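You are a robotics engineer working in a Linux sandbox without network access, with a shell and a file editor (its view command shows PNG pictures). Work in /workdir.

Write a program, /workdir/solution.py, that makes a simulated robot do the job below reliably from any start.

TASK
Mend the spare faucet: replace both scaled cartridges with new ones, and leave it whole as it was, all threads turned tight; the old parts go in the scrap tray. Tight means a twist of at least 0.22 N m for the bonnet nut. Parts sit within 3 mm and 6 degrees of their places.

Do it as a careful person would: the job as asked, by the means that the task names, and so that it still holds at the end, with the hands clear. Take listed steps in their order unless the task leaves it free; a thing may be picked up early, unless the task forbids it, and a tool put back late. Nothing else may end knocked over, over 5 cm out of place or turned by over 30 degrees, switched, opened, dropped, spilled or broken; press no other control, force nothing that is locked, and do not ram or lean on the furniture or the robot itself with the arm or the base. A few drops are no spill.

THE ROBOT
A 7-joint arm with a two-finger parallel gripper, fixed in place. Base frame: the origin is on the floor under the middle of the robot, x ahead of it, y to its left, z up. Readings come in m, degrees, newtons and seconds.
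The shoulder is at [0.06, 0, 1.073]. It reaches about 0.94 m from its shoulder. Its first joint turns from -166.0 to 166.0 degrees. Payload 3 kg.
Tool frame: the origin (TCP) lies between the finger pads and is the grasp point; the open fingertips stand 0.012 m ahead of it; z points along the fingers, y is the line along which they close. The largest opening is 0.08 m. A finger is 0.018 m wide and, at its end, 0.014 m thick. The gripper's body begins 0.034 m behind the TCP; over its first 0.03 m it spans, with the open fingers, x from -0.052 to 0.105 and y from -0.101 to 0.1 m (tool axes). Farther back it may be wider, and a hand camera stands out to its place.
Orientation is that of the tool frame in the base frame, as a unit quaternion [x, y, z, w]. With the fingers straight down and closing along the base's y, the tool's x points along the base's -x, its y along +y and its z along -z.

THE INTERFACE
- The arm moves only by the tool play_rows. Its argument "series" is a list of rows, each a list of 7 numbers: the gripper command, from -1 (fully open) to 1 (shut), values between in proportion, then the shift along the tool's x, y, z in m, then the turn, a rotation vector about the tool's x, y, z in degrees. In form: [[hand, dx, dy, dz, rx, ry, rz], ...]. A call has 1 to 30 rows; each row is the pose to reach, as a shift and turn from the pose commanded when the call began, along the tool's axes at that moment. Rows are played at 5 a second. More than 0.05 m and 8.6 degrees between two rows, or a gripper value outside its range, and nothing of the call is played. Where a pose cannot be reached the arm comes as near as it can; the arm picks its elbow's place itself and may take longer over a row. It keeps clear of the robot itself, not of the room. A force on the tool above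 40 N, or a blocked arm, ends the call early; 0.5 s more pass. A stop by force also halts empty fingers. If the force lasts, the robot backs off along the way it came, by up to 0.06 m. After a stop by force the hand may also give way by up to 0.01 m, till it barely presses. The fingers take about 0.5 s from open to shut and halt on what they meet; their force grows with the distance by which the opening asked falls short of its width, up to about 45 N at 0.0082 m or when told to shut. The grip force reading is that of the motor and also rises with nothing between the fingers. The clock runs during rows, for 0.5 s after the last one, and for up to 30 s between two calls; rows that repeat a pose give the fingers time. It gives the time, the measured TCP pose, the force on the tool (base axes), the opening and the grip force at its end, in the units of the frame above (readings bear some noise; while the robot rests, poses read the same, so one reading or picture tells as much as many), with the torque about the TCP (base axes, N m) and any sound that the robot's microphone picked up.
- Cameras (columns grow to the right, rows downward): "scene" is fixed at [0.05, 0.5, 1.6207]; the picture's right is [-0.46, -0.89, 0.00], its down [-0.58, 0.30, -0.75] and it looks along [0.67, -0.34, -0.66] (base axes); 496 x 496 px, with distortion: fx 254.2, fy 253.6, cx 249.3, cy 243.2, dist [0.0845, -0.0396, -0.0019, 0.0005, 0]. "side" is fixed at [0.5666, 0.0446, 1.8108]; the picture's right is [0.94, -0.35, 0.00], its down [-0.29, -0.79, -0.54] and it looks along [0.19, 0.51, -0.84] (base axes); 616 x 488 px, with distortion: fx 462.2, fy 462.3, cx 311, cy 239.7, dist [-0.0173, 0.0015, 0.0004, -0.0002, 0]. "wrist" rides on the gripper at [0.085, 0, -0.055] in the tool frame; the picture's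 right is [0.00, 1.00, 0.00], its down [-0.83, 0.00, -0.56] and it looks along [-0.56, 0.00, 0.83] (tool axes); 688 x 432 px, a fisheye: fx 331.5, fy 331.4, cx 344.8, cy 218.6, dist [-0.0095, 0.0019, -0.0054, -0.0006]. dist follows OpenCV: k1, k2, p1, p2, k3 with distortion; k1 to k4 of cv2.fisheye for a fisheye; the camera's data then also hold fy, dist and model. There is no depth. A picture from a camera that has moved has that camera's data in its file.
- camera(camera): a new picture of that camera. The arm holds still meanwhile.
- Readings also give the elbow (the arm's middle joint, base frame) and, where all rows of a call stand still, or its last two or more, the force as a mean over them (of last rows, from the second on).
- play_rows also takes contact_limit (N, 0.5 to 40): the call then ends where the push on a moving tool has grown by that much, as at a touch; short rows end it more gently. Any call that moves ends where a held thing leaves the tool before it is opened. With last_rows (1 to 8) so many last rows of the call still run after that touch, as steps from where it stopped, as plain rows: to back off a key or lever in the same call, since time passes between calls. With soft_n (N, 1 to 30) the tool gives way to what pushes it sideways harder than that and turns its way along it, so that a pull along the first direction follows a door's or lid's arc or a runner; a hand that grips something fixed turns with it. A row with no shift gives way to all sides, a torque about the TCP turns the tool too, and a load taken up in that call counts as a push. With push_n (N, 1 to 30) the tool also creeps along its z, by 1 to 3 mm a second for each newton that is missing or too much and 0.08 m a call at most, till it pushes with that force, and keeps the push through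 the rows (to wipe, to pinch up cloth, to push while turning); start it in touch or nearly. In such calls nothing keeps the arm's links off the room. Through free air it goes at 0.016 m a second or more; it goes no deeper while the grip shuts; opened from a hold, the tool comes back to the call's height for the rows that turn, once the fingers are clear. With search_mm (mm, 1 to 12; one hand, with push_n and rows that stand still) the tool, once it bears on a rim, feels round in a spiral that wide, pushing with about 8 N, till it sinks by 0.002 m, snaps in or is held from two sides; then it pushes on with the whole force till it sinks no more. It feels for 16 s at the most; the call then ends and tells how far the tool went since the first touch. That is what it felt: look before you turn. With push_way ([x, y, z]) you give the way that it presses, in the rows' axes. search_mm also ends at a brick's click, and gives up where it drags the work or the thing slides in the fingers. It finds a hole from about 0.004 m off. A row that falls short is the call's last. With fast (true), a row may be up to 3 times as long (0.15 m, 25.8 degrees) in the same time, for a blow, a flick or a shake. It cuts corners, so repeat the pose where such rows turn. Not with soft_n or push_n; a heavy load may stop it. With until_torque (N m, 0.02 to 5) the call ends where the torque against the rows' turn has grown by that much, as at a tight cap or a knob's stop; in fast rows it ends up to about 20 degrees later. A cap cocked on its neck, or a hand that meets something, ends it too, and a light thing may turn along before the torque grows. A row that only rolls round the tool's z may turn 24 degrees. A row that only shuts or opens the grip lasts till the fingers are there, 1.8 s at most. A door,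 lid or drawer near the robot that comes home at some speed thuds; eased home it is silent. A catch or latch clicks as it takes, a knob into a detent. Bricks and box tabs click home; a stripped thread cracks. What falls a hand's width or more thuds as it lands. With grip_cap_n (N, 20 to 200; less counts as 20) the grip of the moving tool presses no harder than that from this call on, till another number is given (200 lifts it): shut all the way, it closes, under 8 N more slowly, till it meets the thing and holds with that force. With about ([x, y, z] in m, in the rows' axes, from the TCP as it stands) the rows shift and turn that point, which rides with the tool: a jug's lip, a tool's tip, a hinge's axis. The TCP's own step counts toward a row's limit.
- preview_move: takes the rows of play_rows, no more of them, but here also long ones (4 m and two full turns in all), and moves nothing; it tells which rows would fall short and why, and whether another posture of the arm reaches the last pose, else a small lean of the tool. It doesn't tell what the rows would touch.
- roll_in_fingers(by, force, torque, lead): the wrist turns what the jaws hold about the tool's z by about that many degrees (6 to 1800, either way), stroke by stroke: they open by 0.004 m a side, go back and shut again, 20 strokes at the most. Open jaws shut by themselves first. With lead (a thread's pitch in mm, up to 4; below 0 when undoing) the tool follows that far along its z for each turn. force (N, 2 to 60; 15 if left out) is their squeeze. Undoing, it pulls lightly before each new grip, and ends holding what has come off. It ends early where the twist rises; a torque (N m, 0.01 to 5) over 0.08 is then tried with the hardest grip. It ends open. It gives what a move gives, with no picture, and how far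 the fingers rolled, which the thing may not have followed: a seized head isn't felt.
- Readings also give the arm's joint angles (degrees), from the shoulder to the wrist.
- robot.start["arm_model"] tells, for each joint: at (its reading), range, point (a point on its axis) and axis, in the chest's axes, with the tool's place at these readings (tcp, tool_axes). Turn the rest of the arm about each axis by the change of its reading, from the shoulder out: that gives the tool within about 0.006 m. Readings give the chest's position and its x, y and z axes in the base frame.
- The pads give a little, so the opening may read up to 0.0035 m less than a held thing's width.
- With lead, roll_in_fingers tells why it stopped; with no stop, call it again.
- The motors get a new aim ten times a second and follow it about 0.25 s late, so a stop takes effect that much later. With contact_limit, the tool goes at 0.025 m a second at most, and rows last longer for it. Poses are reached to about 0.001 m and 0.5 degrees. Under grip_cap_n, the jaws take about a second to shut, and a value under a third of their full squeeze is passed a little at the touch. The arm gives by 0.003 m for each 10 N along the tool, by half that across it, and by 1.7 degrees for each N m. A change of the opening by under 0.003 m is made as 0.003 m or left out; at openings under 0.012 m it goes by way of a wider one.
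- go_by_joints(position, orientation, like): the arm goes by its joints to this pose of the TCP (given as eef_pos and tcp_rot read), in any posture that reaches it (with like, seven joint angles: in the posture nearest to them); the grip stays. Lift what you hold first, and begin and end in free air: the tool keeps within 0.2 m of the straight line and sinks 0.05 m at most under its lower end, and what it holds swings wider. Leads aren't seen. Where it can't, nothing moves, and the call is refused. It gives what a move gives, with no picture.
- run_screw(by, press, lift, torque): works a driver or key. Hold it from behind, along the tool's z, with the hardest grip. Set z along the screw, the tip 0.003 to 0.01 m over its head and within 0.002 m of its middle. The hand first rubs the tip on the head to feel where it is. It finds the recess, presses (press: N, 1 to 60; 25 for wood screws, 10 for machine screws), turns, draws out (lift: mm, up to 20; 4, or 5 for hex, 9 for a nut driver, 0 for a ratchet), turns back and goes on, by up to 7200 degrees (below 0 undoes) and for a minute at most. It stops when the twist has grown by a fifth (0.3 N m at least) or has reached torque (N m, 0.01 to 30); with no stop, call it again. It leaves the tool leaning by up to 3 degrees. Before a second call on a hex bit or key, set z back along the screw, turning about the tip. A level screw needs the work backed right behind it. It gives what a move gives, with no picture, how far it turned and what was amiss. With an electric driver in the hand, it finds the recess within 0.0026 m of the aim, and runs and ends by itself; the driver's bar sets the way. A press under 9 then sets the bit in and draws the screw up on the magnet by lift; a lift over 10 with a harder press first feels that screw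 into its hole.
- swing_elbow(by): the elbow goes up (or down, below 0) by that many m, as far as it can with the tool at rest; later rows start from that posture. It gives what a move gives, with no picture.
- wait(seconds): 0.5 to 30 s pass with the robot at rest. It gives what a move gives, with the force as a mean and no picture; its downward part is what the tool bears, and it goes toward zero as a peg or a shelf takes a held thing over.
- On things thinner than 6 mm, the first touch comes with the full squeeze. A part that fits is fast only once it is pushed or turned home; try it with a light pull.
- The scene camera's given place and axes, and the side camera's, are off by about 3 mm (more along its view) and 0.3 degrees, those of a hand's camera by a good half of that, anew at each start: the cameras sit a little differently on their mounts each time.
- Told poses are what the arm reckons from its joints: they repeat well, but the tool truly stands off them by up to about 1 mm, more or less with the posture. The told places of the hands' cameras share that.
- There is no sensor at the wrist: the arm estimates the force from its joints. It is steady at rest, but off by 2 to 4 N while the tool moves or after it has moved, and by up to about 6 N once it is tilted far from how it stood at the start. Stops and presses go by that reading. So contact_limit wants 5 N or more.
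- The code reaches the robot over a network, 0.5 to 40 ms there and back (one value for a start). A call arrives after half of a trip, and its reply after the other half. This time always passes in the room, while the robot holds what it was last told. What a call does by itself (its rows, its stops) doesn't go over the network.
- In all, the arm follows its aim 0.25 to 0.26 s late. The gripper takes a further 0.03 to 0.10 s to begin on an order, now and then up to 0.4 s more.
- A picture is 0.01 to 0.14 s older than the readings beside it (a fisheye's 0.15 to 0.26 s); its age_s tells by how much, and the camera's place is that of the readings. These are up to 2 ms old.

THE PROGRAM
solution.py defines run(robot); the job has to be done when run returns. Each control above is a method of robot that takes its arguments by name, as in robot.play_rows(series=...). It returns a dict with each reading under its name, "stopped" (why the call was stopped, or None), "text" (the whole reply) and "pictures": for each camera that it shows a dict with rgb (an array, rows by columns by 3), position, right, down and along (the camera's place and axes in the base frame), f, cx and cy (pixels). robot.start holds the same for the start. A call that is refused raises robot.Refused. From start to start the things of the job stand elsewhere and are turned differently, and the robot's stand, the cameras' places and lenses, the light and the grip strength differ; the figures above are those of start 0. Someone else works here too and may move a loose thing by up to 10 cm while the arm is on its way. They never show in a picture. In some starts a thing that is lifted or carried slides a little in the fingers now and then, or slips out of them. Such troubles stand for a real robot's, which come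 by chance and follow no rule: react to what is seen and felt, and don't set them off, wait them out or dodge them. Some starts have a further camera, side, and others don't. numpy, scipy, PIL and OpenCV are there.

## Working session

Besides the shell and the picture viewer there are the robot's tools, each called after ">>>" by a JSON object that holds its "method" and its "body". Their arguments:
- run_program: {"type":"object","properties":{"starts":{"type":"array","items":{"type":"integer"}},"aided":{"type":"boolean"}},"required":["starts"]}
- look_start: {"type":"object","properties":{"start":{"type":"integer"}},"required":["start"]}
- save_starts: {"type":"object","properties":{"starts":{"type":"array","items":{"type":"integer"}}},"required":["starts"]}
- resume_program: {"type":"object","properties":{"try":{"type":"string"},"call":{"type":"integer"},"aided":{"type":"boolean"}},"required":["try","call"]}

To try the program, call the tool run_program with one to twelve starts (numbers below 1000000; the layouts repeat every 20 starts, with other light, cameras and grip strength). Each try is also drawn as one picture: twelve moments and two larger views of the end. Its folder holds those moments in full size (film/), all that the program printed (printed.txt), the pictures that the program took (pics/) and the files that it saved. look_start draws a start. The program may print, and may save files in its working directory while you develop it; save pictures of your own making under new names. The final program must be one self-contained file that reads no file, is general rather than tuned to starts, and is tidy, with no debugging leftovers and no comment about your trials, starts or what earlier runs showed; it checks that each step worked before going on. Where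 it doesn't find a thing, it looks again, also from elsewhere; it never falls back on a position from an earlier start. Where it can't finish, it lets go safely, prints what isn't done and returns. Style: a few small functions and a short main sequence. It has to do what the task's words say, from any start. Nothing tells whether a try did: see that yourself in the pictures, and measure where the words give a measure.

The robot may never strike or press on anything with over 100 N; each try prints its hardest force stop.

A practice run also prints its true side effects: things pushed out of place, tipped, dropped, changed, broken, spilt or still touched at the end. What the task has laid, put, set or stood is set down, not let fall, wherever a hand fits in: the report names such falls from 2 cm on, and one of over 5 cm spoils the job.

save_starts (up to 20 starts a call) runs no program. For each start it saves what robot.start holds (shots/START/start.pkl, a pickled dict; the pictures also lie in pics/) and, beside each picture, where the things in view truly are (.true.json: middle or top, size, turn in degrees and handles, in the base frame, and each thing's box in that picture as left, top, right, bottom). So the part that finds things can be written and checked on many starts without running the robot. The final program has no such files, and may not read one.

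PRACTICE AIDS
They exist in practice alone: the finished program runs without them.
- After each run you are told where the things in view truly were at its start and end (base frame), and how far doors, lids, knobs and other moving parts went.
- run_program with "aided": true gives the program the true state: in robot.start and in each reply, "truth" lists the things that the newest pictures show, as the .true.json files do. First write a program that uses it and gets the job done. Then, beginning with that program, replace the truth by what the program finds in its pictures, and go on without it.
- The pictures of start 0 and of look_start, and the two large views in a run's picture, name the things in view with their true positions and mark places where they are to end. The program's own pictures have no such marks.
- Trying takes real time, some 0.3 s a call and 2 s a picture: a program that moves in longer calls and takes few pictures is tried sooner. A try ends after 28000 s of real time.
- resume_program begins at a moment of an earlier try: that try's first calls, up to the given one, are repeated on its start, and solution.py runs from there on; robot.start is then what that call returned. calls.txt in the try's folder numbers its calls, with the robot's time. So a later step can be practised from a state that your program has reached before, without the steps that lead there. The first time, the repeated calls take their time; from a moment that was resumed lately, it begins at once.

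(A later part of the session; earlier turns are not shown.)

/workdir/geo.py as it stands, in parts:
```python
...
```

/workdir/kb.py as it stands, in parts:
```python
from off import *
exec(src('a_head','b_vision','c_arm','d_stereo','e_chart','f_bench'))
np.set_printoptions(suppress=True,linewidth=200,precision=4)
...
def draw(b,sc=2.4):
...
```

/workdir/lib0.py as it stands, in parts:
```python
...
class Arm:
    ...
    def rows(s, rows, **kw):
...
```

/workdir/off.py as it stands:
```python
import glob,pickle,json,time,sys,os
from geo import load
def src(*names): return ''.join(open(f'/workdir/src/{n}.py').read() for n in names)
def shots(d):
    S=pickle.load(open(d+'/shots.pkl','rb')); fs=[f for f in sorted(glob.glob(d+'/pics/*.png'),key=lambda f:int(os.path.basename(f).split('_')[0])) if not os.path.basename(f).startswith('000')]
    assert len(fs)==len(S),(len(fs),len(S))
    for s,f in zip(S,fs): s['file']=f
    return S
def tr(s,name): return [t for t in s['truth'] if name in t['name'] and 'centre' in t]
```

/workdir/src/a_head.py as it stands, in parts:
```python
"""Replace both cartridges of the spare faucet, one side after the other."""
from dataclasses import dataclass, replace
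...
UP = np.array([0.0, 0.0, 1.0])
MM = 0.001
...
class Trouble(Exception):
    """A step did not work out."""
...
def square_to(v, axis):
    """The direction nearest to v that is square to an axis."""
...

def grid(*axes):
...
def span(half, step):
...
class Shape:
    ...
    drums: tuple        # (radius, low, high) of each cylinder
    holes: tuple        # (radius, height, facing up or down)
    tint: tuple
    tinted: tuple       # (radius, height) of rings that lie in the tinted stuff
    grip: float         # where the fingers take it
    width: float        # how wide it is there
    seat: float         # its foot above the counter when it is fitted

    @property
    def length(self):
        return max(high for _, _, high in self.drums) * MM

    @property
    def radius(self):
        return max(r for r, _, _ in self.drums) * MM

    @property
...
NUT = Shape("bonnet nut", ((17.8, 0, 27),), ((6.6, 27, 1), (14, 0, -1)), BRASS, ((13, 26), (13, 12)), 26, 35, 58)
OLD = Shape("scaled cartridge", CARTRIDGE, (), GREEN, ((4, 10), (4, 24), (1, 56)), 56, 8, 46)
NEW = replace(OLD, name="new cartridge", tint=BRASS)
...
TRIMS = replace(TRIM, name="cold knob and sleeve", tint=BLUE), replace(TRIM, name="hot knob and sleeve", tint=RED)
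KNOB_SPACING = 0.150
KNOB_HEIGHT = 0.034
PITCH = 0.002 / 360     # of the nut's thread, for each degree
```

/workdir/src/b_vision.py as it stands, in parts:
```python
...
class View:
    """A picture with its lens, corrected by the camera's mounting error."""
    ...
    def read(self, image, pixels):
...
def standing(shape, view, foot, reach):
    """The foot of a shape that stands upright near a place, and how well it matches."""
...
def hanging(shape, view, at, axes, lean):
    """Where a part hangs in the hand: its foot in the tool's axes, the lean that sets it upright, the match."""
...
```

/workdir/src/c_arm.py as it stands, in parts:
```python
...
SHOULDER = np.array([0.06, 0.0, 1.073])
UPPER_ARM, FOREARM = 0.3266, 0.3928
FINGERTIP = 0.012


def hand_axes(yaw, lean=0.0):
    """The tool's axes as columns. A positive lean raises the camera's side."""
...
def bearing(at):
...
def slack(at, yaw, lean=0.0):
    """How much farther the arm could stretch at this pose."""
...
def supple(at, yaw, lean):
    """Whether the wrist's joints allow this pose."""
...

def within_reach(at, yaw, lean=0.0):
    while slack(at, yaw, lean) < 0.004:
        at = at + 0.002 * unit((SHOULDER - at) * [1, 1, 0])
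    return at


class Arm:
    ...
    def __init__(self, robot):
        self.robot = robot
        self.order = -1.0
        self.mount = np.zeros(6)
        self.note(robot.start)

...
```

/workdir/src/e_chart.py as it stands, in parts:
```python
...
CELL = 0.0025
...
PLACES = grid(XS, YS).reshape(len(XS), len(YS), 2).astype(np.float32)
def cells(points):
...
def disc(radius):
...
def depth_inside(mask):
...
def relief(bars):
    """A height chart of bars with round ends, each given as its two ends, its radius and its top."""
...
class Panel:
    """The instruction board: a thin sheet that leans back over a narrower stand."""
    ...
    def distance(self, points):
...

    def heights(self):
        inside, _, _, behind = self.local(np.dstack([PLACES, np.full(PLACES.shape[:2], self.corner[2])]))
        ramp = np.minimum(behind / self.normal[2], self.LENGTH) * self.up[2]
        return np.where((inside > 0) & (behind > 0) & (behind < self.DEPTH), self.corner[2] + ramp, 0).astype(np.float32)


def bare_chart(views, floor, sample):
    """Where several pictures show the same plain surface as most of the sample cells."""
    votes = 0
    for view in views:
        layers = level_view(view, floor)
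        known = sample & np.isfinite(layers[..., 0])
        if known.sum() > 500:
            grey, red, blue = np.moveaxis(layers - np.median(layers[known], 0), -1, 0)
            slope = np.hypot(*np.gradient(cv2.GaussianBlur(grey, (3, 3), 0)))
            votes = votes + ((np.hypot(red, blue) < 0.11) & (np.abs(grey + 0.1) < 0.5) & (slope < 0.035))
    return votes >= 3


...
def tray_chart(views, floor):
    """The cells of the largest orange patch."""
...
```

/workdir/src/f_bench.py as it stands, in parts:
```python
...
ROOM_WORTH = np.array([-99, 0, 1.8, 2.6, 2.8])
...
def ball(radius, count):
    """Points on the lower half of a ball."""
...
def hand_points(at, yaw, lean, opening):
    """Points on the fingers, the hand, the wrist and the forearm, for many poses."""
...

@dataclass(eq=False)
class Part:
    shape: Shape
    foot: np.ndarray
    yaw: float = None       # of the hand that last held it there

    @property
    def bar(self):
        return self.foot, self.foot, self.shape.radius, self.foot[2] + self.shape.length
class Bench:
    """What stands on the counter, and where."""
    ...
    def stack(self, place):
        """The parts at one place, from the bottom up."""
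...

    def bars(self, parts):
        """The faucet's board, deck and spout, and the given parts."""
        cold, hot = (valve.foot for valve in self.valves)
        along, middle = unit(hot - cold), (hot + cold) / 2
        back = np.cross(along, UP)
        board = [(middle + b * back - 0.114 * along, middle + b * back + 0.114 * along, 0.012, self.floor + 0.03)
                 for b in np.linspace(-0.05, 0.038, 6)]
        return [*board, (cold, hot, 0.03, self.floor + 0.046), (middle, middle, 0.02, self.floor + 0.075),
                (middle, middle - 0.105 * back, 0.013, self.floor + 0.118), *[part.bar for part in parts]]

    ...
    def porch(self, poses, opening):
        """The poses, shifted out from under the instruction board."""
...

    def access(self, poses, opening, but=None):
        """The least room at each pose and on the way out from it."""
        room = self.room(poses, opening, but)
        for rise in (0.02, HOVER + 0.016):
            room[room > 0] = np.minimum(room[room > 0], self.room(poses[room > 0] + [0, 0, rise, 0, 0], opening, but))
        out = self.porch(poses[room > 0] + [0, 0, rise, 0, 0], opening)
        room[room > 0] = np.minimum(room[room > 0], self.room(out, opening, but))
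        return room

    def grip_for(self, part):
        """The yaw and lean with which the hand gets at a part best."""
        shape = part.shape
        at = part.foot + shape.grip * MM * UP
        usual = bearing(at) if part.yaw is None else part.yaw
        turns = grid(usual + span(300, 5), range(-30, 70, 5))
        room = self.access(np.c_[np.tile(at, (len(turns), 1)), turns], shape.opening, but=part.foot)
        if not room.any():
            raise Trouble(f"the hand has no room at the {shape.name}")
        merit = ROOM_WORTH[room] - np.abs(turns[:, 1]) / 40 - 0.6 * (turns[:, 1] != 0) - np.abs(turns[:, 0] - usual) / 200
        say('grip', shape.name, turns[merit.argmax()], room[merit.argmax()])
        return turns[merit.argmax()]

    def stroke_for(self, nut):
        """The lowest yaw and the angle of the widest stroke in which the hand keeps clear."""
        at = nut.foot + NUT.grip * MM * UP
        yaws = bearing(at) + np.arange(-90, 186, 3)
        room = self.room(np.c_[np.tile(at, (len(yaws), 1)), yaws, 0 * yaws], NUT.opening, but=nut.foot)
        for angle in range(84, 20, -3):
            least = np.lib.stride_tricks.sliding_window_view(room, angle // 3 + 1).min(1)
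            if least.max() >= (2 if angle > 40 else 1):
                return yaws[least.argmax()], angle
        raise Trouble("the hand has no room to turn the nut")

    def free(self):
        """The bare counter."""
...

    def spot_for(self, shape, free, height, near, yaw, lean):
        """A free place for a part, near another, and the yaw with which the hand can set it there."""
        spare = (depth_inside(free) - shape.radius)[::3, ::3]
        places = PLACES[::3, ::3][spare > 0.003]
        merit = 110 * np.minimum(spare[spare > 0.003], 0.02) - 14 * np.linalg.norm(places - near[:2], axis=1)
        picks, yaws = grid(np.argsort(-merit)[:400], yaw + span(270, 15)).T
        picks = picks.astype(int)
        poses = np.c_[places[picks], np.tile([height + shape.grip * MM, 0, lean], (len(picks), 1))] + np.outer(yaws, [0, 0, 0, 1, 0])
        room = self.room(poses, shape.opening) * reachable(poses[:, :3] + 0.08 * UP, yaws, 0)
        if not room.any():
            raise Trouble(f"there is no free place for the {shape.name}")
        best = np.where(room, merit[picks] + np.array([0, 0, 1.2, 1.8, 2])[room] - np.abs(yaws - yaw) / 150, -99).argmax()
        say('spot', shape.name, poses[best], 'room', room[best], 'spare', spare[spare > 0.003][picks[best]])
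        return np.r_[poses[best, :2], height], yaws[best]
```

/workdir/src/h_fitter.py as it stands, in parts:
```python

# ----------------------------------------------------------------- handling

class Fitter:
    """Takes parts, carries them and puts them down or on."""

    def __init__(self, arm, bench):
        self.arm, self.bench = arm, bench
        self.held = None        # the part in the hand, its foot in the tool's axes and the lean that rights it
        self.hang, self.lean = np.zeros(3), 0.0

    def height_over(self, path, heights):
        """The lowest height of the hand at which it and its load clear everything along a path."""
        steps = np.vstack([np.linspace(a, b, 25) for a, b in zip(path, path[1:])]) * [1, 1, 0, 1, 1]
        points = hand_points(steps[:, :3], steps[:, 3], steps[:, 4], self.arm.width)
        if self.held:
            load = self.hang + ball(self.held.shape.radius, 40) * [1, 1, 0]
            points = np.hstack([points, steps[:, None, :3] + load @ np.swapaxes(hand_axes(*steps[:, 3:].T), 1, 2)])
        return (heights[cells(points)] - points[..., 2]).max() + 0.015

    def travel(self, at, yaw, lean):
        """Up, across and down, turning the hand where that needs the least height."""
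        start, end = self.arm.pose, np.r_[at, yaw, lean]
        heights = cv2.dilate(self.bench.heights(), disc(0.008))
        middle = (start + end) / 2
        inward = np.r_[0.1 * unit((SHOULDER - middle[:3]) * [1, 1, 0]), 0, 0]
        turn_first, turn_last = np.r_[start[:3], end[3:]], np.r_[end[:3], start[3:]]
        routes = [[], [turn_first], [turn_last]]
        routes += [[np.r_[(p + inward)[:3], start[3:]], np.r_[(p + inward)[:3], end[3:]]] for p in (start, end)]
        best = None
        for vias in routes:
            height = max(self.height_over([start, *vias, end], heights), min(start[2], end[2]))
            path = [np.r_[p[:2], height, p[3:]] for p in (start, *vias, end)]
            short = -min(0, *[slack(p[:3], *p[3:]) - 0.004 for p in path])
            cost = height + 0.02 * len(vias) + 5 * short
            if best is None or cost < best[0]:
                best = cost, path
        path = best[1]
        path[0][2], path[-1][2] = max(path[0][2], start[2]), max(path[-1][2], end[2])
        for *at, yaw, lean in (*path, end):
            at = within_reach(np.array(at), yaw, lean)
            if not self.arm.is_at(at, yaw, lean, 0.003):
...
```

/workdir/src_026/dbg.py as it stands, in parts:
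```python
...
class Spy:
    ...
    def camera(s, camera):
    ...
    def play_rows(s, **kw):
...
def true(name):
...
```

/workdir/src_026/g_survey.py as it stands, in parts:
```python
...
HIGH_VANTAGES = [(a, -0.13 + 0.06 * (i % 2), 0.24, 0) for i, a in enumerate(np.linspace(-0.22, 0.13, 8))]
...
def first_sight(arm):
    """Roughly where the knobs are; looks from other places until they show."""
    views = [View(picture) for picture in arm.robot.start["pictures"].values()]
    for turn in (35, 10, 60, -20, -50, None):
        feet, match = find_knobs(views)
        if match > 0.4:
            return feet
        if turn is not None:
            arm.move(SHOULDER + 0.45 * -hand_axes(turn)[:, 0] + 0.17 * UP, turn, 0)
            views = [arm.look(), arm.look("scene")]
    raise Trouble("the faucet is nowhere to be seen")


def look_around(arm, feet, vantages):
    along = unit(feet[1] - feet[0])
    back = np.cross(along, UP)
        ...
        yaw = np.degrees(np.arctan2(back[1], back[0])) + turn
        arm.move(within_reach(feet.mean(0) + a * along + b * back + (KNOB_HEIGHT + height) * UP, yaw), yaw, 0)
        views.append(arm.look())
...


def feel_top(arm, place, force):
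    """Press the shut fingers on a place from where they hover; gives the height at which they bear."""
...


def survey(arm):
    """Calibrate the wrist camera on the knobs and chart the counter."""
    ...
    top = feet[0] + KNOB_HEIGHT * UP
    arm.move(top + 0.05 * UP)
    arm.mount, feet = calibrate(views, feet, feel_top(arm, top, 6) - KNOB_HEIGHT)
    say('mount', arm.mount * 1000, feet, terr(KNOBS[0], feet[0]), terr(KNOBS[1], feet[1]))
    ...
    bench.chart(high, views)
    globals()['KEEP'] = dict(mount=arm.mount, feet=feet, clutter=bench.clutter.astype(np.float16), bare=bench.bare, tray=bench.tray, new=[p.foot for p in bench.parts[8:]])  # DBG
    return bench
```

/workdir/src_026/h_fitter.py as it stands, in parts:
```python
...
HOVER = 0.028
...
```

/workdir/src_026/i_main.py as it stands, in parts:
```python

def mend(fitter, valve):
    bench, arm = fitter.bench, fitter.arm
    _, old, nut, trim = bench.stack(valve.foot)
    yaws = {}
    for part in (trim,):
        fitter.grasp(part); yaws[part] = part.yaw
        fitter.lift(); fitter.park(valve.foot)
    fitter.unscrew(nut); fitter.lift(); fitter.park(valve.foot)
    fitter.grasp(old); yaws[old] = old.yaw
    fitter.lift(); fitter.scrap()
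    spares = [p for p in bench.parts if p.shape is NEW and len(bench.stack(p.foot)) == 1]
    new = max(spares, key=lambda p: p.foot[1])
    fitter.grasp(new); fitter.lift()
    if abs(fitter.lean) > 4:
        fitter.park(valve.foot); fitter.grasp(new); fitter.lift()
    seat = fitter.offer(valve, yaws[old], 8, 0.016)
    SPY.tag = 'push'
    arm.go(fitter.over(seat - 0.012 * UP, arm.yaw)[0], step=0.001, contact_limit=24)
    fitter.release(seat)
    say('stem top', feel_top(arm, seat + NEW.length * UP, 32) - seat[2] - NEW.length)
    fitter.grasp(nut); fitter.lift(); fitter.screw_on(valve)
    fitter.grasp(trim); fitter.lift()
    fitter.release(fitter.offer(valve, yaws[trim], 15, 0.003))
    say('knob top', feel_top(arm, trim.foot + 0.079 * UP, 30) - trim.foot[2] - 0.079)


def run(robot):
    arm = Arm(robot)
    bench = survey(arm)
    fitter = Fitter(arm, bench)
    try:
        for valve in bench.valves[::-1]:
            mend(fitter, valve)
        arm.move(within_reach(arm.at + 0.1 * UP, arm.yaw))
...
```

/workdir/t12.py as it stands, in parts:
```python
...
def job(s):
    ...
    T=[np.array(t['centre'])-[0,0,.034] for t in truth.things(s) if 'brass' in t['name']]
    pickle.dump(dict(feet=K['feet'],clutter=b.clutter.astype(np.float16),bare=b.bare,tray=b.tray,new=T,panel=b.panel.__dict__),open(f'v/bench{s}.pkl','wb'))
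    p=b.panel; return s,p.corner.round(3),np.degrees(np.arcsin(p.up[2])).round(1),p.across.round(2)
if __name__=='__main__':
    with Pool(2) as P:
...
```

```bash
cd /workdir && python3 - <<'E'
def sub(f,a,b,n=1):
    s=open(f'src/{f}.py').read(); assert a in s,(f,a); open(f'src/{f}.py','w').write(s.replace(a,b,n))
def between(f,a,b,new):
    s=open(f'src/{f}.py').read(); i=s.index(a); j=s.index(b,i) if b else len(s); open(f'src/{f}.py','w').write(s[:i]+new+s[j:])
between('c_arm','def within_reach',None,'''def within_reach(pose):
    """The pose (x, y, z, yaw, lean), drawn in toward the shoulder as far as the arm needs."""
    pose = np.array(pose, float)
    while slack(pose[:3], *pose[3:]) < 0.004:
        pose[:3] += 0.001 * square_to(SHOULDER - pose[:3], UP)
    return pose


class Arm:
    """Moves of the hand to poses (x, y, z, yaw, lean), reckoned from its measured pose."""

    def __init__(self, robot):
        self.robot = robot
        self.order = -1.0
        self.mount = np.zeros(6)
        self.note(robot.start)

    def note(self, reply):
        self.reply = reply
        self.at = np.array(reply["eef_pos"], float)
        self.axes = Rotation.from_quat(reply["tcp_rot"]).as_matrix()
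        self.width = reply["grip_width"]
        self.lean = np.degrees(np.arctan2(self.axes[2, 0], -self.axes[2, 2]))
        lowest = bearing(self.at) - reply["joint angles"][6] - 180
        self.yaw = lowest + (np.degrees(np.arctan2(-self.axes[0, 1], self.axes[1, 1])) - lowest) % 360
        self.pose = np.r_[self.at, self.yaw, self.lean]

    def play(self, rows, **options):
        """Play rows of an opening, a shift and a turn; tells whether the call was stopped."""
        series = [[float(np.clip(1 - row[0] / 0.04, -1, 1)), *map(float, row[1:])] for row in rows]
        self.opening = rows[-1][0]
        self.note(self.robot.play_rows(series=series, **options))
        if "left the tool" in self.reply["text"]:
            raise Trouble("the part slipped out of the fingers")
        return bool(self.reply["stopped"])

    def row(self, pose):
        turn = Rotation.from_matrix(self.axes.T @ hand_axes(*pose[3:]))
        return np.r_[self.opening, (pose[:3] - self.at) @ self.axes, turn.as_rotvec(degrees=True)]

    def go(self, *path, step=0.03, **options):
        """Follow straight lines through poses; tells whether a touch ended the move."""
        poses = []
        for start, end in zip((self.pose, *path), path):
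            count = max(np.linalg.norm((end - start)[:3]) / step, np.linalg.norm((end - start)[3:]) / 7.5)
            if count > 0.02 or end is path[-1]:
                poses += [*map(within_reach, np.linspace(start, end, int(count) + 2)[1:])]
                poses.append(poses[-1])
        return any(self.play([*map(self.row, poses[i:i + 22])], **options) for i in range(0, len(poses), 22))

    def move(self, *path, **options):
        """A move through free air, which has to arrive."""
        if self.go(*path, **options) or np.linalg.norm(self.at - within_reach(path[-1])[:3]) > 0.006:
            raise Trouble("the hand was held up on its way")

    def settle(self, pose):
        """Go to a pose close by, exactly."""
        for _ in range(2):
            if (np.abs(self.pose - within_reach(pose)) > [0.0004, 0.0004, 0.003, 2, 0.8]).any():
                self.move(pose, contact_limit=12)

    def press(self, depth, force):
        """Go straight down by a depth, or until the hand bears with a force."""
        end = self.pose - depth * RISE
        for _ in range(3):
            lacking = force - self.reply["wrist_force"][2]
            if lacking < 5 or not self.go(end, step=0.0012, contact_limit=min(lacking, 20)):
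                return

    def grip(self, opening):
        self.play([[opening, 0, 0, 0, 0, 0, 0]])

    def roll(self, angle, sink=0.0, step=22, **options):
        """Turn about the fingers' axis, clockwise from above, going down meanwhile."""
        return self.play([[self.opening, 0, 0, share * sink, 0, 0, share * angle] for share in shares(angle, step)], **options)

    def regrip(self, opening, angle):
        """Let go, turn about the fingers' axis, and shut again."""
        turn = [[opening, 0, 0, 0, 0, 0, share * angle] for share in (0, *shares(angle, 22), 1)]
        self.play([*turn, [0, *turn[-1][1:]]])

    def look(self, camera="wrist"):
        picture = self.robot.camera(camera=camera)["pictures"][camera]
        return View(picture, self.mount) if camera == "wrist" else View(picture)


def shares(angle, step):
    return [*np.linspace(0, 1, int(abs(angle) / step) + 2)[1:], 1]
''')
sub('c_arm','self.order = -1.0','self.opening = 0.08')
sub('c_arm','FINGERTIP = 0.012\n','FINGERTIP = 0.012\nRISE = np.array([0.0, 0.0, 1.0, 0.0, 0.0])\n')
between('f_bench','@dataclass(eq=False)','    @property','''@dataclass(eq=False)
class Part:
    shape: Shape
    foot: np.ndarray
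    yaw: float = None       # of the hand that last held it there
    turned: float = 0.0     # since the start

''')
between('f_bench','    def access(','    def stroke_for','''    def access(self, poses, opening, but=None):
        """The least room at each pose and on the way out from it."""
        room = self.room(poses, opening, but)
        for rise in (0.02, 0.04):
            room[room > 0] = np.minimum(room[room > 0], self.room(poses[room > 0] + rise * RISE, opening, but))
        out = self.porch(poses[room > 0] + rise * RISE, opening)
        room[room > 0] = np.minimum(room[room > 0], self.room(out, opening, but))
        return room

    def grip_for(self, part, leans=range(-30, 70, 5)):
        """The yaw and lean with which the hand gets at a part best, and the room it has."""
        at = part.foot + part.shape.grip * MM * UP
        usual = bearing(at) if part.yaw is None else part.yaw
        turns = grid(usual + span(300, 5), leans)
        room = self.access(np.c_[np.tile(at, (len(turns), 1)), turns], part.shape.opening, but=part.foot)
        change, lean = np.abs(turns - [usual, 0]).T
        merit = ROOM_WORTH[room] - lean / 40 - 0.6 * (lean > 0) - change / 200 - 0.5 * (change > 0) * (part.yaw is not None)
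        say('grip', part.shape.name, turns[merit.argmax()], room[merit.argmax()])
        return *turns[merit.argmax()], room[merit.argmax()]

''')
between('f_bench','    def spot_for',None,'''    def spot_for(self, shape, free, height, near, yaw, lean):
        """A free place for a part, near another, and the yaw with which the hand can set it there."""
        spare = (depth_inside(free) - shape.radius)[::3, ::3]
        places, spare = PLACES[::3, ::3][spare > 0.003], spare[spare > 0.003]
        merit = 110 * np.minimum(spare, 0.02) - 14 * np.linalg.norm(places - near[:2], axis=1)
        for other in self.spares():
            merit -= 30 * (0.09 - np.linalg.norm(places - other.foot[:2], axis=1)).clip(0)
        picks, yaws = np.argsort(-merit)[:300], yaw + span(270, 15)
        poses = grid(picks, [0], [height + shape.grip * MM], yaws, [lean])
        poses[:, :2] = places[poses[:, 0].astype(int)]
        room = self.access(poses, shape.opening).reshape(len(picks), len(yaws))
        if abs(lean) > 5:
            room = np.minimum(room, self.access(poses * [1, 1, 1, 1, 0], shape.opening).reshape(room.shape).max(1)[:, None])
        if not room.any():
            raise Trouble(f"there is no free place for the {shape.name}")
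        best = poses[(merit[picks, None] + 0.7 * ROOM_WORTH[room] - np.abs(yaws - yaw) / 150).argmax()]
        say('spot', shape.name, best, 'room', self.access(best[None], shape.opening), 'spare', depth_inside(free)[cells(best)] - shape.radius)
        return np.r_[best[:2], height], best[3]

    def route(self, start, end, opening, load):
        """A short and low path between two poses on which the hand and its load keep clear."""
        heights = cv2.dilate(self.heights(), disc(0.008))

        def hazard(path):
            steps = np.vstack([np.linspace(a, b, 2 + int(np.linalg.norm((b - a) / [0.01, 0.01, 0.01, 5, 5])))
                               for a, b in zip([start, *path], path)])
            at, yaw, lean = steps[:, :3], steps[:, 3], steps[:, 4]
            points = np.hstack([hand_points(at, yaw, lean, opening), at[:, None] + load @ np.swapaxes(hand_axes(yaw, lean), 1, 2)])
            over, aside = (points[..., 2] - heights[cells(points)]).min(1), self.panel.distance(points).min(1)
            return (0.014 - over).clip(0).sum() + 3 * (0.012 - aside).clip(0).sum() + 0.03 * (~supple(at, yaw, lean)).sum()

        out, back = self.porch(np.array([start, end]), opening)
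        inward = np.r_[0.1 * square_to(SHOULDER - (start + end)[:3] / 2, UP), 0, 0]
        turns = [[], [np.r_[out[:3], end[3:]]], [np.r_[back[:3], start[3:]]]]
        turns += [[np.r_[(p + inward)[:3], start[3:]], np.r_[(p + inward)[:3], end[3:]]] for p in (out, back)]
        paths = [(0, [end])]
        for rise in np.arange(0, 0.25, 0.015):
            height = min(start[2], end[2]) + rise
            for vias in turns:
                level = [np.r_[p[:2], max(height, low), p[3:]] for p, low in [(out, start[2]), *[(p, 0) for p in vias], (back, end[2])]]
                paths.append((0.02 + rise + 0.02 * len(vias), [out, *map(within_reach, level), back, end]))
        best = np.inf, None
        for effort, path in sorted(paths, key=lambda item: item[0]):
            if effort < best[0]:
                best = min(best, (effort + 4 * hazard(path), path), key=lambda item: item[0])
        if hazard(best[1]) > 0.01: say('hazard', hazard(best[1]))  # DBG
        return best[1]
''')
sub('f_bench','    def bars(self','''    def spares(self):
        """The new cartridges that are not fitted yet."""
        return [part for part in self.parts if part.shape is NEW and len(self.stack(part.foot)) == 1]

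    def bars(self''')
between('e_chart','\n    def heights(self):','\n\ndef bare_chart','')
sub('g_survey','arm.move(SHOULDER + 0.45 * -hand_axes(turn)[:, 0] + 0.17 * UP, turn, 0)','arm.move(np.r_[SHOULDER - 0.45 * hand_axes(turn)[:, 0] + 0.17 * UP, turn, 0])')
sub('g_survey','arm.move(within_reach(feet.mean(0) + a * along + b * back + (KNOB_HEIGHT + height) * UP, yaw), yaw, 0)','arm.move(within_reach(np.r_[feet.mean(0) + a * along + b * back + (KNOB_HEIGHT + height) * UP, yaw, 0]))')
between('g_survey','def feel_top','def survey','''def feel_top(arm, place, force=0):
    """Set the shut fingers on a place and press; gives the height at which they bear."""
    arm.grip(0)
    hover = np.r_[place + (FINGERTIP + 0.012) * UP, arm.yaw, 0]
    arm.settle(hover)
    touched = arm.go(hover - 0.032 * RISE, contact_limit=6)
    if touched:
        arm.press(0.025, force)
    height = arm.at[2] - FINGERTIP
    arm.move(hover + 0.005 * RISE)
    if not touched:
        raise Trouble("the fingers felt nothing where a part should be")
    return height


''')
sub('g_survey','arm.move(top + 0.05 * UP)','arm.move(np.r_[top + 0.04 * UP, arm.yaw, 0])')
sub('g_survey','feel_top(arm, top, 6)','feel_top(arm, top)')
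sub('g_survey',"new=[p.foot for p in bench.parts[8:]])","new=[p.foot for p in bench.parts[8:]], panel=bench.panel.__dict__)")
sub('a_head','((4, 10), (4, 24), (1, 56)), 56, 8, 46)','((4, 10), (4, 24), (1, 56)), 57, 8, 46)')
sub('a_head','KNOB_HEIGHT = 0.034\n','KNOB_HEIGHT = 0.034\nHOLDER_FLOOR = 0.006\n')
open('src/h_fitter.py','w').write('''

# ----------------------------------------------------------------- handling

class Fitter:
    """Takes parts, carries them and puts them down or on."""

    def __init__(self, arm, bench):
        self.arm, self.bench = arm, bench
        self.held = None        # the part in the hand, its foot in the tool's axes and the lean that rights it
        self.hang, self.lean = np.zeros(3), 0.0

    def travel(self, pose):
        load = np.zeros((0, 3))
        if self.held:
            load = self.hang + (ball(self.held.shape.radius, 40) * [1, 1, 0]) @ hand_axes(0, self.lean)
        self.arm.move(*self.bench.route(self.arm.pose, within_reach(pose), self.arm.width, load))

    def locate(self, part, view):
        """Correct the place of a part and those stacked with it; gives by how much."""
        feet = [part.foot]
        if part in self.bench.spares() and part.yaw is None:
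            feet = [np.r_[part.foot[:2], self.bench.floor + rise] for rise in (0, HOLDER_FLOOR)]
        found = [standing(part.shape, view, foot, 0.015) for foot in feet]
        if len(found) > 1: say('heights', [round(float(m), 3) for _, m in found])  # DBG
        foot, match = max(found, key=lambda item: item[1])
        say('see', part.shape.name, foot, 'moved', (foot - part.foot) * 1000, 'match', match, terr(part.shape, foot))
        if match < 0.12:
            raise Trouble(f"the {part.shape.name} is not where it was")
        shift = foot - part.foot
        for other in self.bench.stack(part.foot):
            other.foot = other.foot + shift
        return np.linalg.norm(shift[:2])

    def hover_over(self, foot):
        """The height at which the hand waits over the parts at a place."""
        return np.r_[foot[:2], max(part.bar[3] for part in self.bench.stack(foot)) + HOVER]

    def grasp(self, part, turn=None):
        """Look at a part from close by, and shut the fingers on it."""
        arm, shape = self.arm, part.shape
        SPY.tag = 'grasp ' + shape.name  # DBG
        arm.grip(shape.opening)
        for _ in range(3):
            yaw, lean, room = turn or self.bench.grip_for(part)
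            if not room:
                raise Trouble(f"the hand has no room at the {shape.name}")
            self.travel(np.r_[self.hover_over(part.foot), yaw, lean])
            if self.locate(part, arm.look()) < 0.005:
                break
        pose = np.r_[part.foot + shape.grip * MM * UP, yaw, lean]
        arm.settle(np.r_[pose[:2], arm.at[2] - 0.008, yaw, lean])
        arm.go(np.r_[pose[:2], arm.at[2] - 0.004, yaw, lean], pose, contact_limit=8)
        if arm.at[2] > pose[2] + 0.003:
            raise Trouble(f"the fingers did not get down to the {shape.name}")
        arm.grip(0)
        if abs(arm.width - shape.width * MM) > 0.004:
            raise Trouble(f"the fingers missed the {shape.name}")
        self.held, self.lean, part.yaw = part, arm.lean, yaw
        self.hang = (part.foot - arm.at) @ arm.axes * [1, 0, 1]
        self.bench.parts.remove(part)

    def check_hold(self):
        """See how the part hangs in the fingers; gives the picture."""
        view = self.arm.look()
        hang, lean, match = hanging(self.held.shape, view, self.arm.at, self.arm.axes, self.lean)
        say('nominal', self.hang * 1000, terr(self.held.shape, self.arm.at + self.arm.axes @ self.hang))
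        if np.linalg.norm(hang - self.hang) > 0.005 or abs(lean - self.lean) > 10:
            say('SLID')
            self.hang, self.lean = hang, lean
        return view

    def lift(self):
        """Draw the held part straight up, clear of what it sat on."""
        arm, part = self.arm, self.held
        SPY.tag = 'lift ' + part.shape.name  # DBG
        top = max([part.foot[2] + 0.018, *[other.bar[3] for other in self.bench.stack(part.foot)]])
        end = arm.pose + (top + 0.014 - part.foot[2]) * RISE
        if arm.go(arm.pose + 0.02 * RISE, contact_limit=35):
            raise Trouble(f"the {part.shape.name} is stuck")
        arm.move(end, step=0.015)
        self.check_hold()

    def over(self, foot, yaw):
        """The hand's pose that has the held part upright with its foot at a place."""
        return np.r_[foot - hand_axes(yaw, self.lean) @ self.hang, yaw, self.lean]

    def lower(self, foot, yaw, force):
        """Go down until the held part bears; gives how far its foot is above the place."""
        arm, pose = self.arm, self.over(foot, yaw)
        arm.settle(np.r_[pose[:2], arm.at[2] - 0.012, pose[3:]])
        for _ in range(3):
            before = arm.at[2]
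            arm.go(np.r_[pose[:2], before - 0.004, pose[3:]], pose - 0.008 * RISE, contact_limit=force)
            if arm.at[2] < pose[2] + 0.003 or arm.at[2] > before - 0.001 or arm.reply["wrist_force"][2] > force / 2:
                break
        say('gap', (arm.at - pose[:3]) * 1000)
        return arm.at[2] - pose[2]

    def release(self, foot):
        arm, part = self.arm, self.held
        arm.grip(part.shape.opening)
        part.turned += arm.yaw - part.yaw
        part.foot, part.yaw, self.held = foot, arm.yaw, None
        self.bench.parts.append(part)
        arm.move(np.r_[arm.at[:2], self.hover_over(foot)[2], arm.yaw, arm.lean], step=0.015)

    def set_down(self, free, height, near):
        shape = self.held.shape
        SPY.tag = 'set ' + shape.name  # DBG
        foot, yaw = self.bench.spot_for(shape, free, height, near, self.arm.yaw, self.lean)
        self.travel(self.over(foot + (HOVER + 0.005) * UP, yaw))
        self.check_hold()
        if abs(self.lower(foot, yaw, 5)) > 0.006:
            raise Trouble(f"the {shape.name} did not get down to the counter")
        self.release(foot)

    def park(self, near):
        self.set_down(self.bench.free(), self.bench.floor, near)

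    def scrap(self):
        bench = self.bench
        SPY.tag = 'tray'  # DBG
        middle = np.r_[PLACES[bench.tray].mean(0), bench.floor]
        self.travel(self.over(middle + 0.09 * UP, self.arm.yaw))
        bench.tray = tray_chart([self.arm.look()], bench.floor)
        middle = np.r_[PLACES[bench.tray].mean(0), bench.floor]
        say('tray', middle, bench.tray.sum() * CELL ** 2, [t['centre'] for t in true('scrap')])
        inside = (depth_inside(bench.tray) > 0.006) & (relief([part.bar for part in bench.parts]) == 0)
        self.set_down(inside, bench.floor + 0.004, middle)

    def seat_on(self, valve):
        return np.r_[valve.foot[:2], self.bench.floor + self.held.shape.seat * MM]

    def offer(self, valve, yaw, force, play):
        """Bring the held part over a valve and lower it on, until it is within some play of its seat."""
        SPY.tag = 'offer ' + self.held.shape.name  # DBG
        for nudge in (0, 0, 0.0015, -0.0015, 0.003, -0.003):
            for _ in range(3):
                self.travel(self.over(self.hover_over(valve.foot), yaw))
                if self.locate(self.bench.stack(valve.foot)[-1], self.check_hold()) < 0.005:
                    break
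            if self.lower(self.seat_on(valve) + nudge * hand_axes(yaw)[:, 0], yaw, force) < play:
                return
            self.arm.move(self.arm.pose + 0.015 * RISE)
        raise Trouble(f"the {self.held.shape.name} does not go on")

    def push_on(self, valve, play):
        """Set the held part on a valve as it sat at the start, and press it home with the fingertips."""
        arm, part = self.arm, self.held
        yaw, _, room = self.bench.grip_for(Part(part.shape, self.seat_on(valve), part.yaw - part.turned), [self.lean])
        if room < 2 and abs(self.lean) > 2:
            self.park(valve.foot)
            self.grasp(part)
            self.lift()
            yaw, _, room = self.bench.grip_for(Part(part.shape, self.seat_on(valve), part.yaw - part.turned), [self.lean])
        self.offer(valve, yaw, 8, play)
        SPY.tag = 'push'  # DBG
        arm.press(arm.at[2] - self.over(self.seat_on(valve), yaw)[2] + 0.004, 28)
        self.release(self.seat_on(valve))
        if abs(arm.lean) > 2:
            yaw, _, _ = self.bench.grip_for(Part(part.shape, part.foot), [0])
            self.travel(np.r_[self.hover_over(part.foot), yaw, 0])
        self.locate(part, arm.look())
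        top = part.foot + (part.shape.length + (0.0022 if part.shape in TRIMS else 0)) * UP
        say('top', part.shape.name, feel_top(arm, top, 32) - top[2])

    def unscrew(self, nut):
        """Undo the nut stroke by stroke, until it follows a light pull."""
        arm = self.arm
        yaw, angle = self.bench.stroke_for(nut)
        say('stroke', yaw, angle)
        self.grasp(nut, (yaw, 0, 1))
        SPY.tag = 'unscrew'  # DBG
        for turned in range(angle, 1800, angle):
            arm.roll(-angle, -angle * PITCH, step=7 if turned == angle else 22)
            if turned > 1000:
                height = arm.at[2]
                arm.roll(0, -0.004)
                if arm.at[2] > height + 0.003:
                    return
                arm.roll(0, 0.004)
            arm.regrip(NUT.opening - 0.004, angle)
        raise Trouble("the nut does not come off")

    def wind_up(self):
        """Turn on in small steps; tells whether the nut bore the full twist."""
        twists = [0, 0]
        while len(twists) < 10 and min(twists[-2:]) < 0.42 and twists[-1] < 0.6:
            self.arm.roll(2)
            twists.append(self.arm.reply["moment"][2])
            if len(twists) > 4 and max(twists) < 0.25:
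                break
        say('wind', np.array(twists[2:]))
        return min(twists[-2:]) >= 0.42 or twists[-1] >= 0.6

    def screw_on(self, valve):
        """Set the held nut on its thread, run it down and tighten it."""
        arm = self.arm
        yaw, angle = self.bench.stroke_for(Part(NUT, self.seat_on(valve)))
        self.offer(valve, yaw + angle, 6, 0.0085)
        SPY.tag = 'screw'  # DBG
        turned = 0
        while turned < 1800:
            start, near = arm.yaw, turned + angle > 980
            turn = start - yaw - 12 * near
            stopped = arm.roll(turn, turn * PITCH, step=5 if near else 22, until_torque=0.25 if near else 0.45)
            turned += start - arm.yaw
            if stopped and self.wind_up():
                break
            arm.regrip(NUT.opening - 0.004, arm.yaw - yaw - angle)
        say('turned', turned, arm.reply['moment'])
        self.release(self.seat_on(valve))
''')
open('src/i_main.py','w').write('''

def mend(fitter, valve):
    bench, arm = fitter.bench, fitter.arm
    _, old, nut, trim = bench.stack(valve.foot)
    fitter.grasp(trim); fitter.lift(); fitter.park(valve.foot)
    fitter.unscrew(nut); fitter.lift(); fitter.park(valve.foot)
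    fitter.grasp(old); fitter.lift(); fitter.scrap()
    spares = sorted(bench.spares(), key=lambda part: np.linalg.norm(part.foot - valve.foot))
    new = min(spares, key=lambda part: bench.grip_for(part)[2] == 0)
    fitter.grasp(new); fitter.lift(); fitter.push_on(valve, 0.0195)
    fitter.grasp(nut); fitter.lift(); fitter.screw_on(valve)
    fitter.grasp(trim); fitter.lift(); fitter.push_on(valve, 0.004)


def run(robot):
    arm = Arm(robot)
    bench = survey(arm)
    fitter = Fitter(arm, bench)
    try:
        for valve in bench.valves[::-1]:
            mend(fitter, valve)
        arm.move(arm.pose + 0.1 * RISE)
        print('done')
    except Trouble as trouble:
        print('TROUBLE', SPY.tag, trouble); say('TROUBLE', trouble)
        SPY.tag = 'after'
        arm.look(); arm.grip(0.08)
        fitter.held = None
        fitter.travel(np.r_[bench.valves[0].foot[:2], 1.1, 40, 0])
        feet = np.array([v.foot + 0.045 * UP for v in bench.valves])
        look_around(arm, feet, HIGH_VANTAGES[::-1])
''')
E
cat > mock.py <<'E'
# offline dry run of the plan on the 20 saved benches, with a kinematic robot
from off import *
from multiprocessing import Pool
exec(src('a_head','b_vision','c_arm','d_stereo','e_chart','f_bench','g_survey','h_fitter','i_main'))
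np.set_printoptions(suppress=True,linewidth=200,precision=3)
class SPY: tag=''
LOG=[]
def say(*a):
    if a[0] in('grip','spot','hazard','stroke'): LOG.append(' '.join(str(np.round(x,3)) if isinstance(x,(np.ndarray,float,np.floating)) else str(x) for x in a))
terr=lambda *a:''; true=lambda n:[]
def bench(s):
    K=pickle.load(open(f'v/bench{s}.pkl','rb')); b=Bench(K['feet']); b.clutter=K['clutter'].astype(np.float32); b.bare=K['bare']; b.tray=K['tray']; b.parts+=[Part(NEW,f) for f in K['new']]
    b.panel=Panel.__new__(Panel); b.panel.__dict__=K['panel']; return b
class MArm(Arm):
    def __init__(s,pose): s.opening=s.width=0.08; s.set(pose); s.reply=dict(wrist_force=[0,0,0],moment=[0,0,.7]); s.want=0.008
    def set(s,p): s.pose=np.array(p,float); s.at=s.pose[:3]; s.yaw,s.lean=s.pose[3:]; s.axes=hand_axes(s.yaw,s.lean)
    def go(s,*path,**k): s.set(within_reach(path[-1])); return False
    def grip(s,o): s.opening=o; s.width=o or s.want
    def look(s): return None
    def press(s,*a): pass
class MFit(Fitter):
    def locate(s,p,v): return 0
    def check_hold(s): pass
    def grasp(s,part,turn=None): s.arm.want=part.shape.width*MM; Fitter.grasp(s,part,turn)
    def lower(s,foot,yaw,force): s.arm.set(s.over(foot,yaw)); return 0
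    def unscrew(s,nut): y,a=s.bench.stroke_for(nut); say('stroke',y,a); s.grasp(nut,(y,0,1)); s.arm.set(s.arm.pose+[0,0,0,a,0])
    def screw_on(s,valve): y,a=s.bench.stroke_for(Part(NUT,s.seat_on(valve))); say('stroke',y,a); s.offer(valve,y+a,6,1); s.release(s.seat_on(valve))
feel_top=lambda arm,top,f=0: top[2]
def job(s):
    global tray_chart
    cv2.setNumThreads(1); LOG.clear(); b=bench(s); tray_chart=lambda *a:b.tray; t=time.time()
    f=MFit(MArm(np.r_[b.valves[0].foot[:2],1.02,170,0]),b)
    try:
        for v in b.valves[::-1]: mend(f,v)
    except Trouble as e: LOG.append(f'TROUBLE {e}')
    open(f'v/mock{s}.txt','w').write('\n'.join(LOG))
    import re
    return s,'%.0fs'%(time.time()-t),' | '.join(re.sub(r'\s+',' ',l).replace(' cartridge','').replace('grip ','') for l in LOG if re.search(r'grip new|TROUBLE|hazard|spot new|\] [01]$',l))
if __name__=='__main__':
    with Pool(2) as P:
        for r in P.imap(job,[int(a) for a in sys.argv[1:]] or range(20)): print(*r,flush=True)
E
timeout 560 python3 mock.py 0 1 2 10 2>&1 | tail -20 | cut -c1-420
```

```text
0 34s new [ 52.066 -20. ] 4 | new [45.443 0. ] 0 | new [ 52.066 -20. ] 4 | new [ 17.066 -20. ] 4 | new [43.167 0. ] 4 | new [45.443 0. ] 0 | new [45.443 0. ] 0 | TROUBLE the hand has no room at the new
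1 31s new [53.044 0. ] 4 | new [123.516 -25. ] 3 | new [53.044 0. ] 4 | new [53.044 0. ] 4 | new [123.516 -25. ] 3 | new [123.516 -25. ] 3 | new [123.516 -25. ] 4 | new [29.741 0. ] 4
2 41s hazard 0.108 | hazard 0.126 | new [66.303 0. ] 4 | new [ 64.35 -30. ] 4 | new [66.303 0. ] 4 | new [66.303 0. ] 4 | hazard 0.126 | hazard 0.116 | new [ 59.35 -30. ] 3 | new [ 59.35 -30. ] 3 | new [ 79.35 -30. ] 4 | new [44.955 0. ] 4
10 40s new [ 70.228 -10. ] 4 | new [29.303 0. ] 4 | new [ 70.228 -10. ] 4 | new [ 70.228 -10. ] 4 | new [45.059 0. ] 4 | new [29.303 0. ] 4 | new [29.303 0. ] 4 | new [29.303 0. ] 4
```

```bash
cd /workdir && cat > t13.py <<'E'
from mock import *
def job2(s):
    cv2.setNumThreads(1); out=[]
    for k in (1,0):
        b=bench(s); b.parts=[p for p in b.parts if p not in b.stack(b.valves[k].foot)[1:]]
        out.append(' '.join('(%.0f %.0f r%d)'%b.grip_for(p) for p in b.spares()))
    return s,[p.foot[:2].round(2).tolist() for p in b.spares()],'hot off:',out[0],' cold off:',out[1]
if __name__=='__main__':
    with Pool(2) as P:
        for r in P.imap(job2,range(20)): print(*r,flush=True)
    import kb
    ims=[]
    for s in range(20):
        b=bench(s); im=kb.draw(b,1.3); cv2.putText(im,str(s),(3,15),0,.6,(255,255,255),2); ims.append(im)
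    cv2.imwrite('v/a.png',np.vstack([np.hstack(ims[i:i+4]) for i in range(0,20,4)]))
E
python3 t13.py
```

```text
0 [[0.65, 0.63], [0.7, 0.65]] hot off: (47 -20 r4) (45 0 r0)  cold off: (52 -25 r1) (45 0 r0)
1 [[0.59, 0.6], [0.46, 0.53]] hot off: (124 -25 r3) (53 0 r4)  cold off: (124 -25 r3) (53 0 r4)
2 [[0.58, 0.72], [0.35, 0.66]] hot off: (64 -30 r4) (66 0 r4)  cold off: (59 -30 r3) (66 0 r4)
3 [[0.41, 0.66], [0.62, 0.6]] hot off: (62 0 r4) (47 -10 r4)  cold off: (77 0 r4) (52 -10 r4)
4 [[0.6, 0.58], [0.59, 0.5]] hot off: (47 0 r4) (48 0 r4)  cold off: (52 0 r4) (143 0 r4)
5 [[0.46, 0.56], [0.44, 0.62]] hot off: (55 0 r4) (48 0 r3)  cold off: (-40 0 r3) (48 0 r3)
6 [[0.67, 0.36], [0.61, 0.66]] hot off: (16 0 r4) (90 -25 r4)  cold off: (31 0 r4) (95 -25 r4)
7 [[0.5, 0.47], [0.7, 0.18]] hot off: (47 0 r4) (16 0 r4)  cold off: (82 0 r4) (16 0 r4)
8 [[0.47, 0.69], [0.42, 0.74]] hot off: (59 -5 r4) (64 -10 r4)  cold off: (59 -5 r4) (64 -10 r4)
9 [[0.55, 0.56], [0.44, 0.58]] hot off: (94 0 r4) (2 0 r3)  cold off: (119 0 r3) (2 0 r3)
10 [[0.7, 0.36], [0.68, 0.53]] hot off: (29 0 r4) (70 -10 r4)  cold off: (29 0 r4) (210 5 r1)
11 [[0.53, 0.65], [0.69, 0.66]] hot off: (54 -5 r4) (201 50 r3)  cold off: (54 -5 r4) (46 0 r0)
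12 [[0.5, 0.69], [0.57, 0.38]] hot off: (103 -15 r3) (17 0 r4)  cold off: (103 -15 r3) (37 0 r4)
13 [[0.63, 0.7], [0.57, 0.65]] hot off: (51 0 r0) (52 -10 r4)  cold off: (51 0 r0) (67 -10 r4)
14 [[0.49, 0.67], [0.68, 0.65]] hot off: (72 -10 r3) (212 35 r4)  cold off: (72 -10 r3) (47 0 r0)
15 [[0.52, 0.54], [0.47, 0.58]] hot off: (50 0 r4) (55 -20 r4)  cold off: (55 0 r4) (55 -20 r4)
16 [[0.6, 0.65], [0.47, 0.68]] hot off: (70 -15 r4) (59 -25 r3)  cold off: (65 -15 r3) (59 -25 r3)
17 [[0.53, 0.64], [0.65, 0.34]] hot off: (79 -15 r3) (20 0 r4)  cold off: (74 -20 r3) (30 0 r4)
18 [[0.44, 0.53], [0.62, 0.44]] hot off: (54 0 r4) (38 0 r4)  cold off: (69 0 r4) (48 0 r4)
19 [[0.59, 0.61], [0.54, 0.64]] hot off: (49 -5 r4) (54 -5 r4)  cold off: (59 -5 r4) (94 -5 r3)
```

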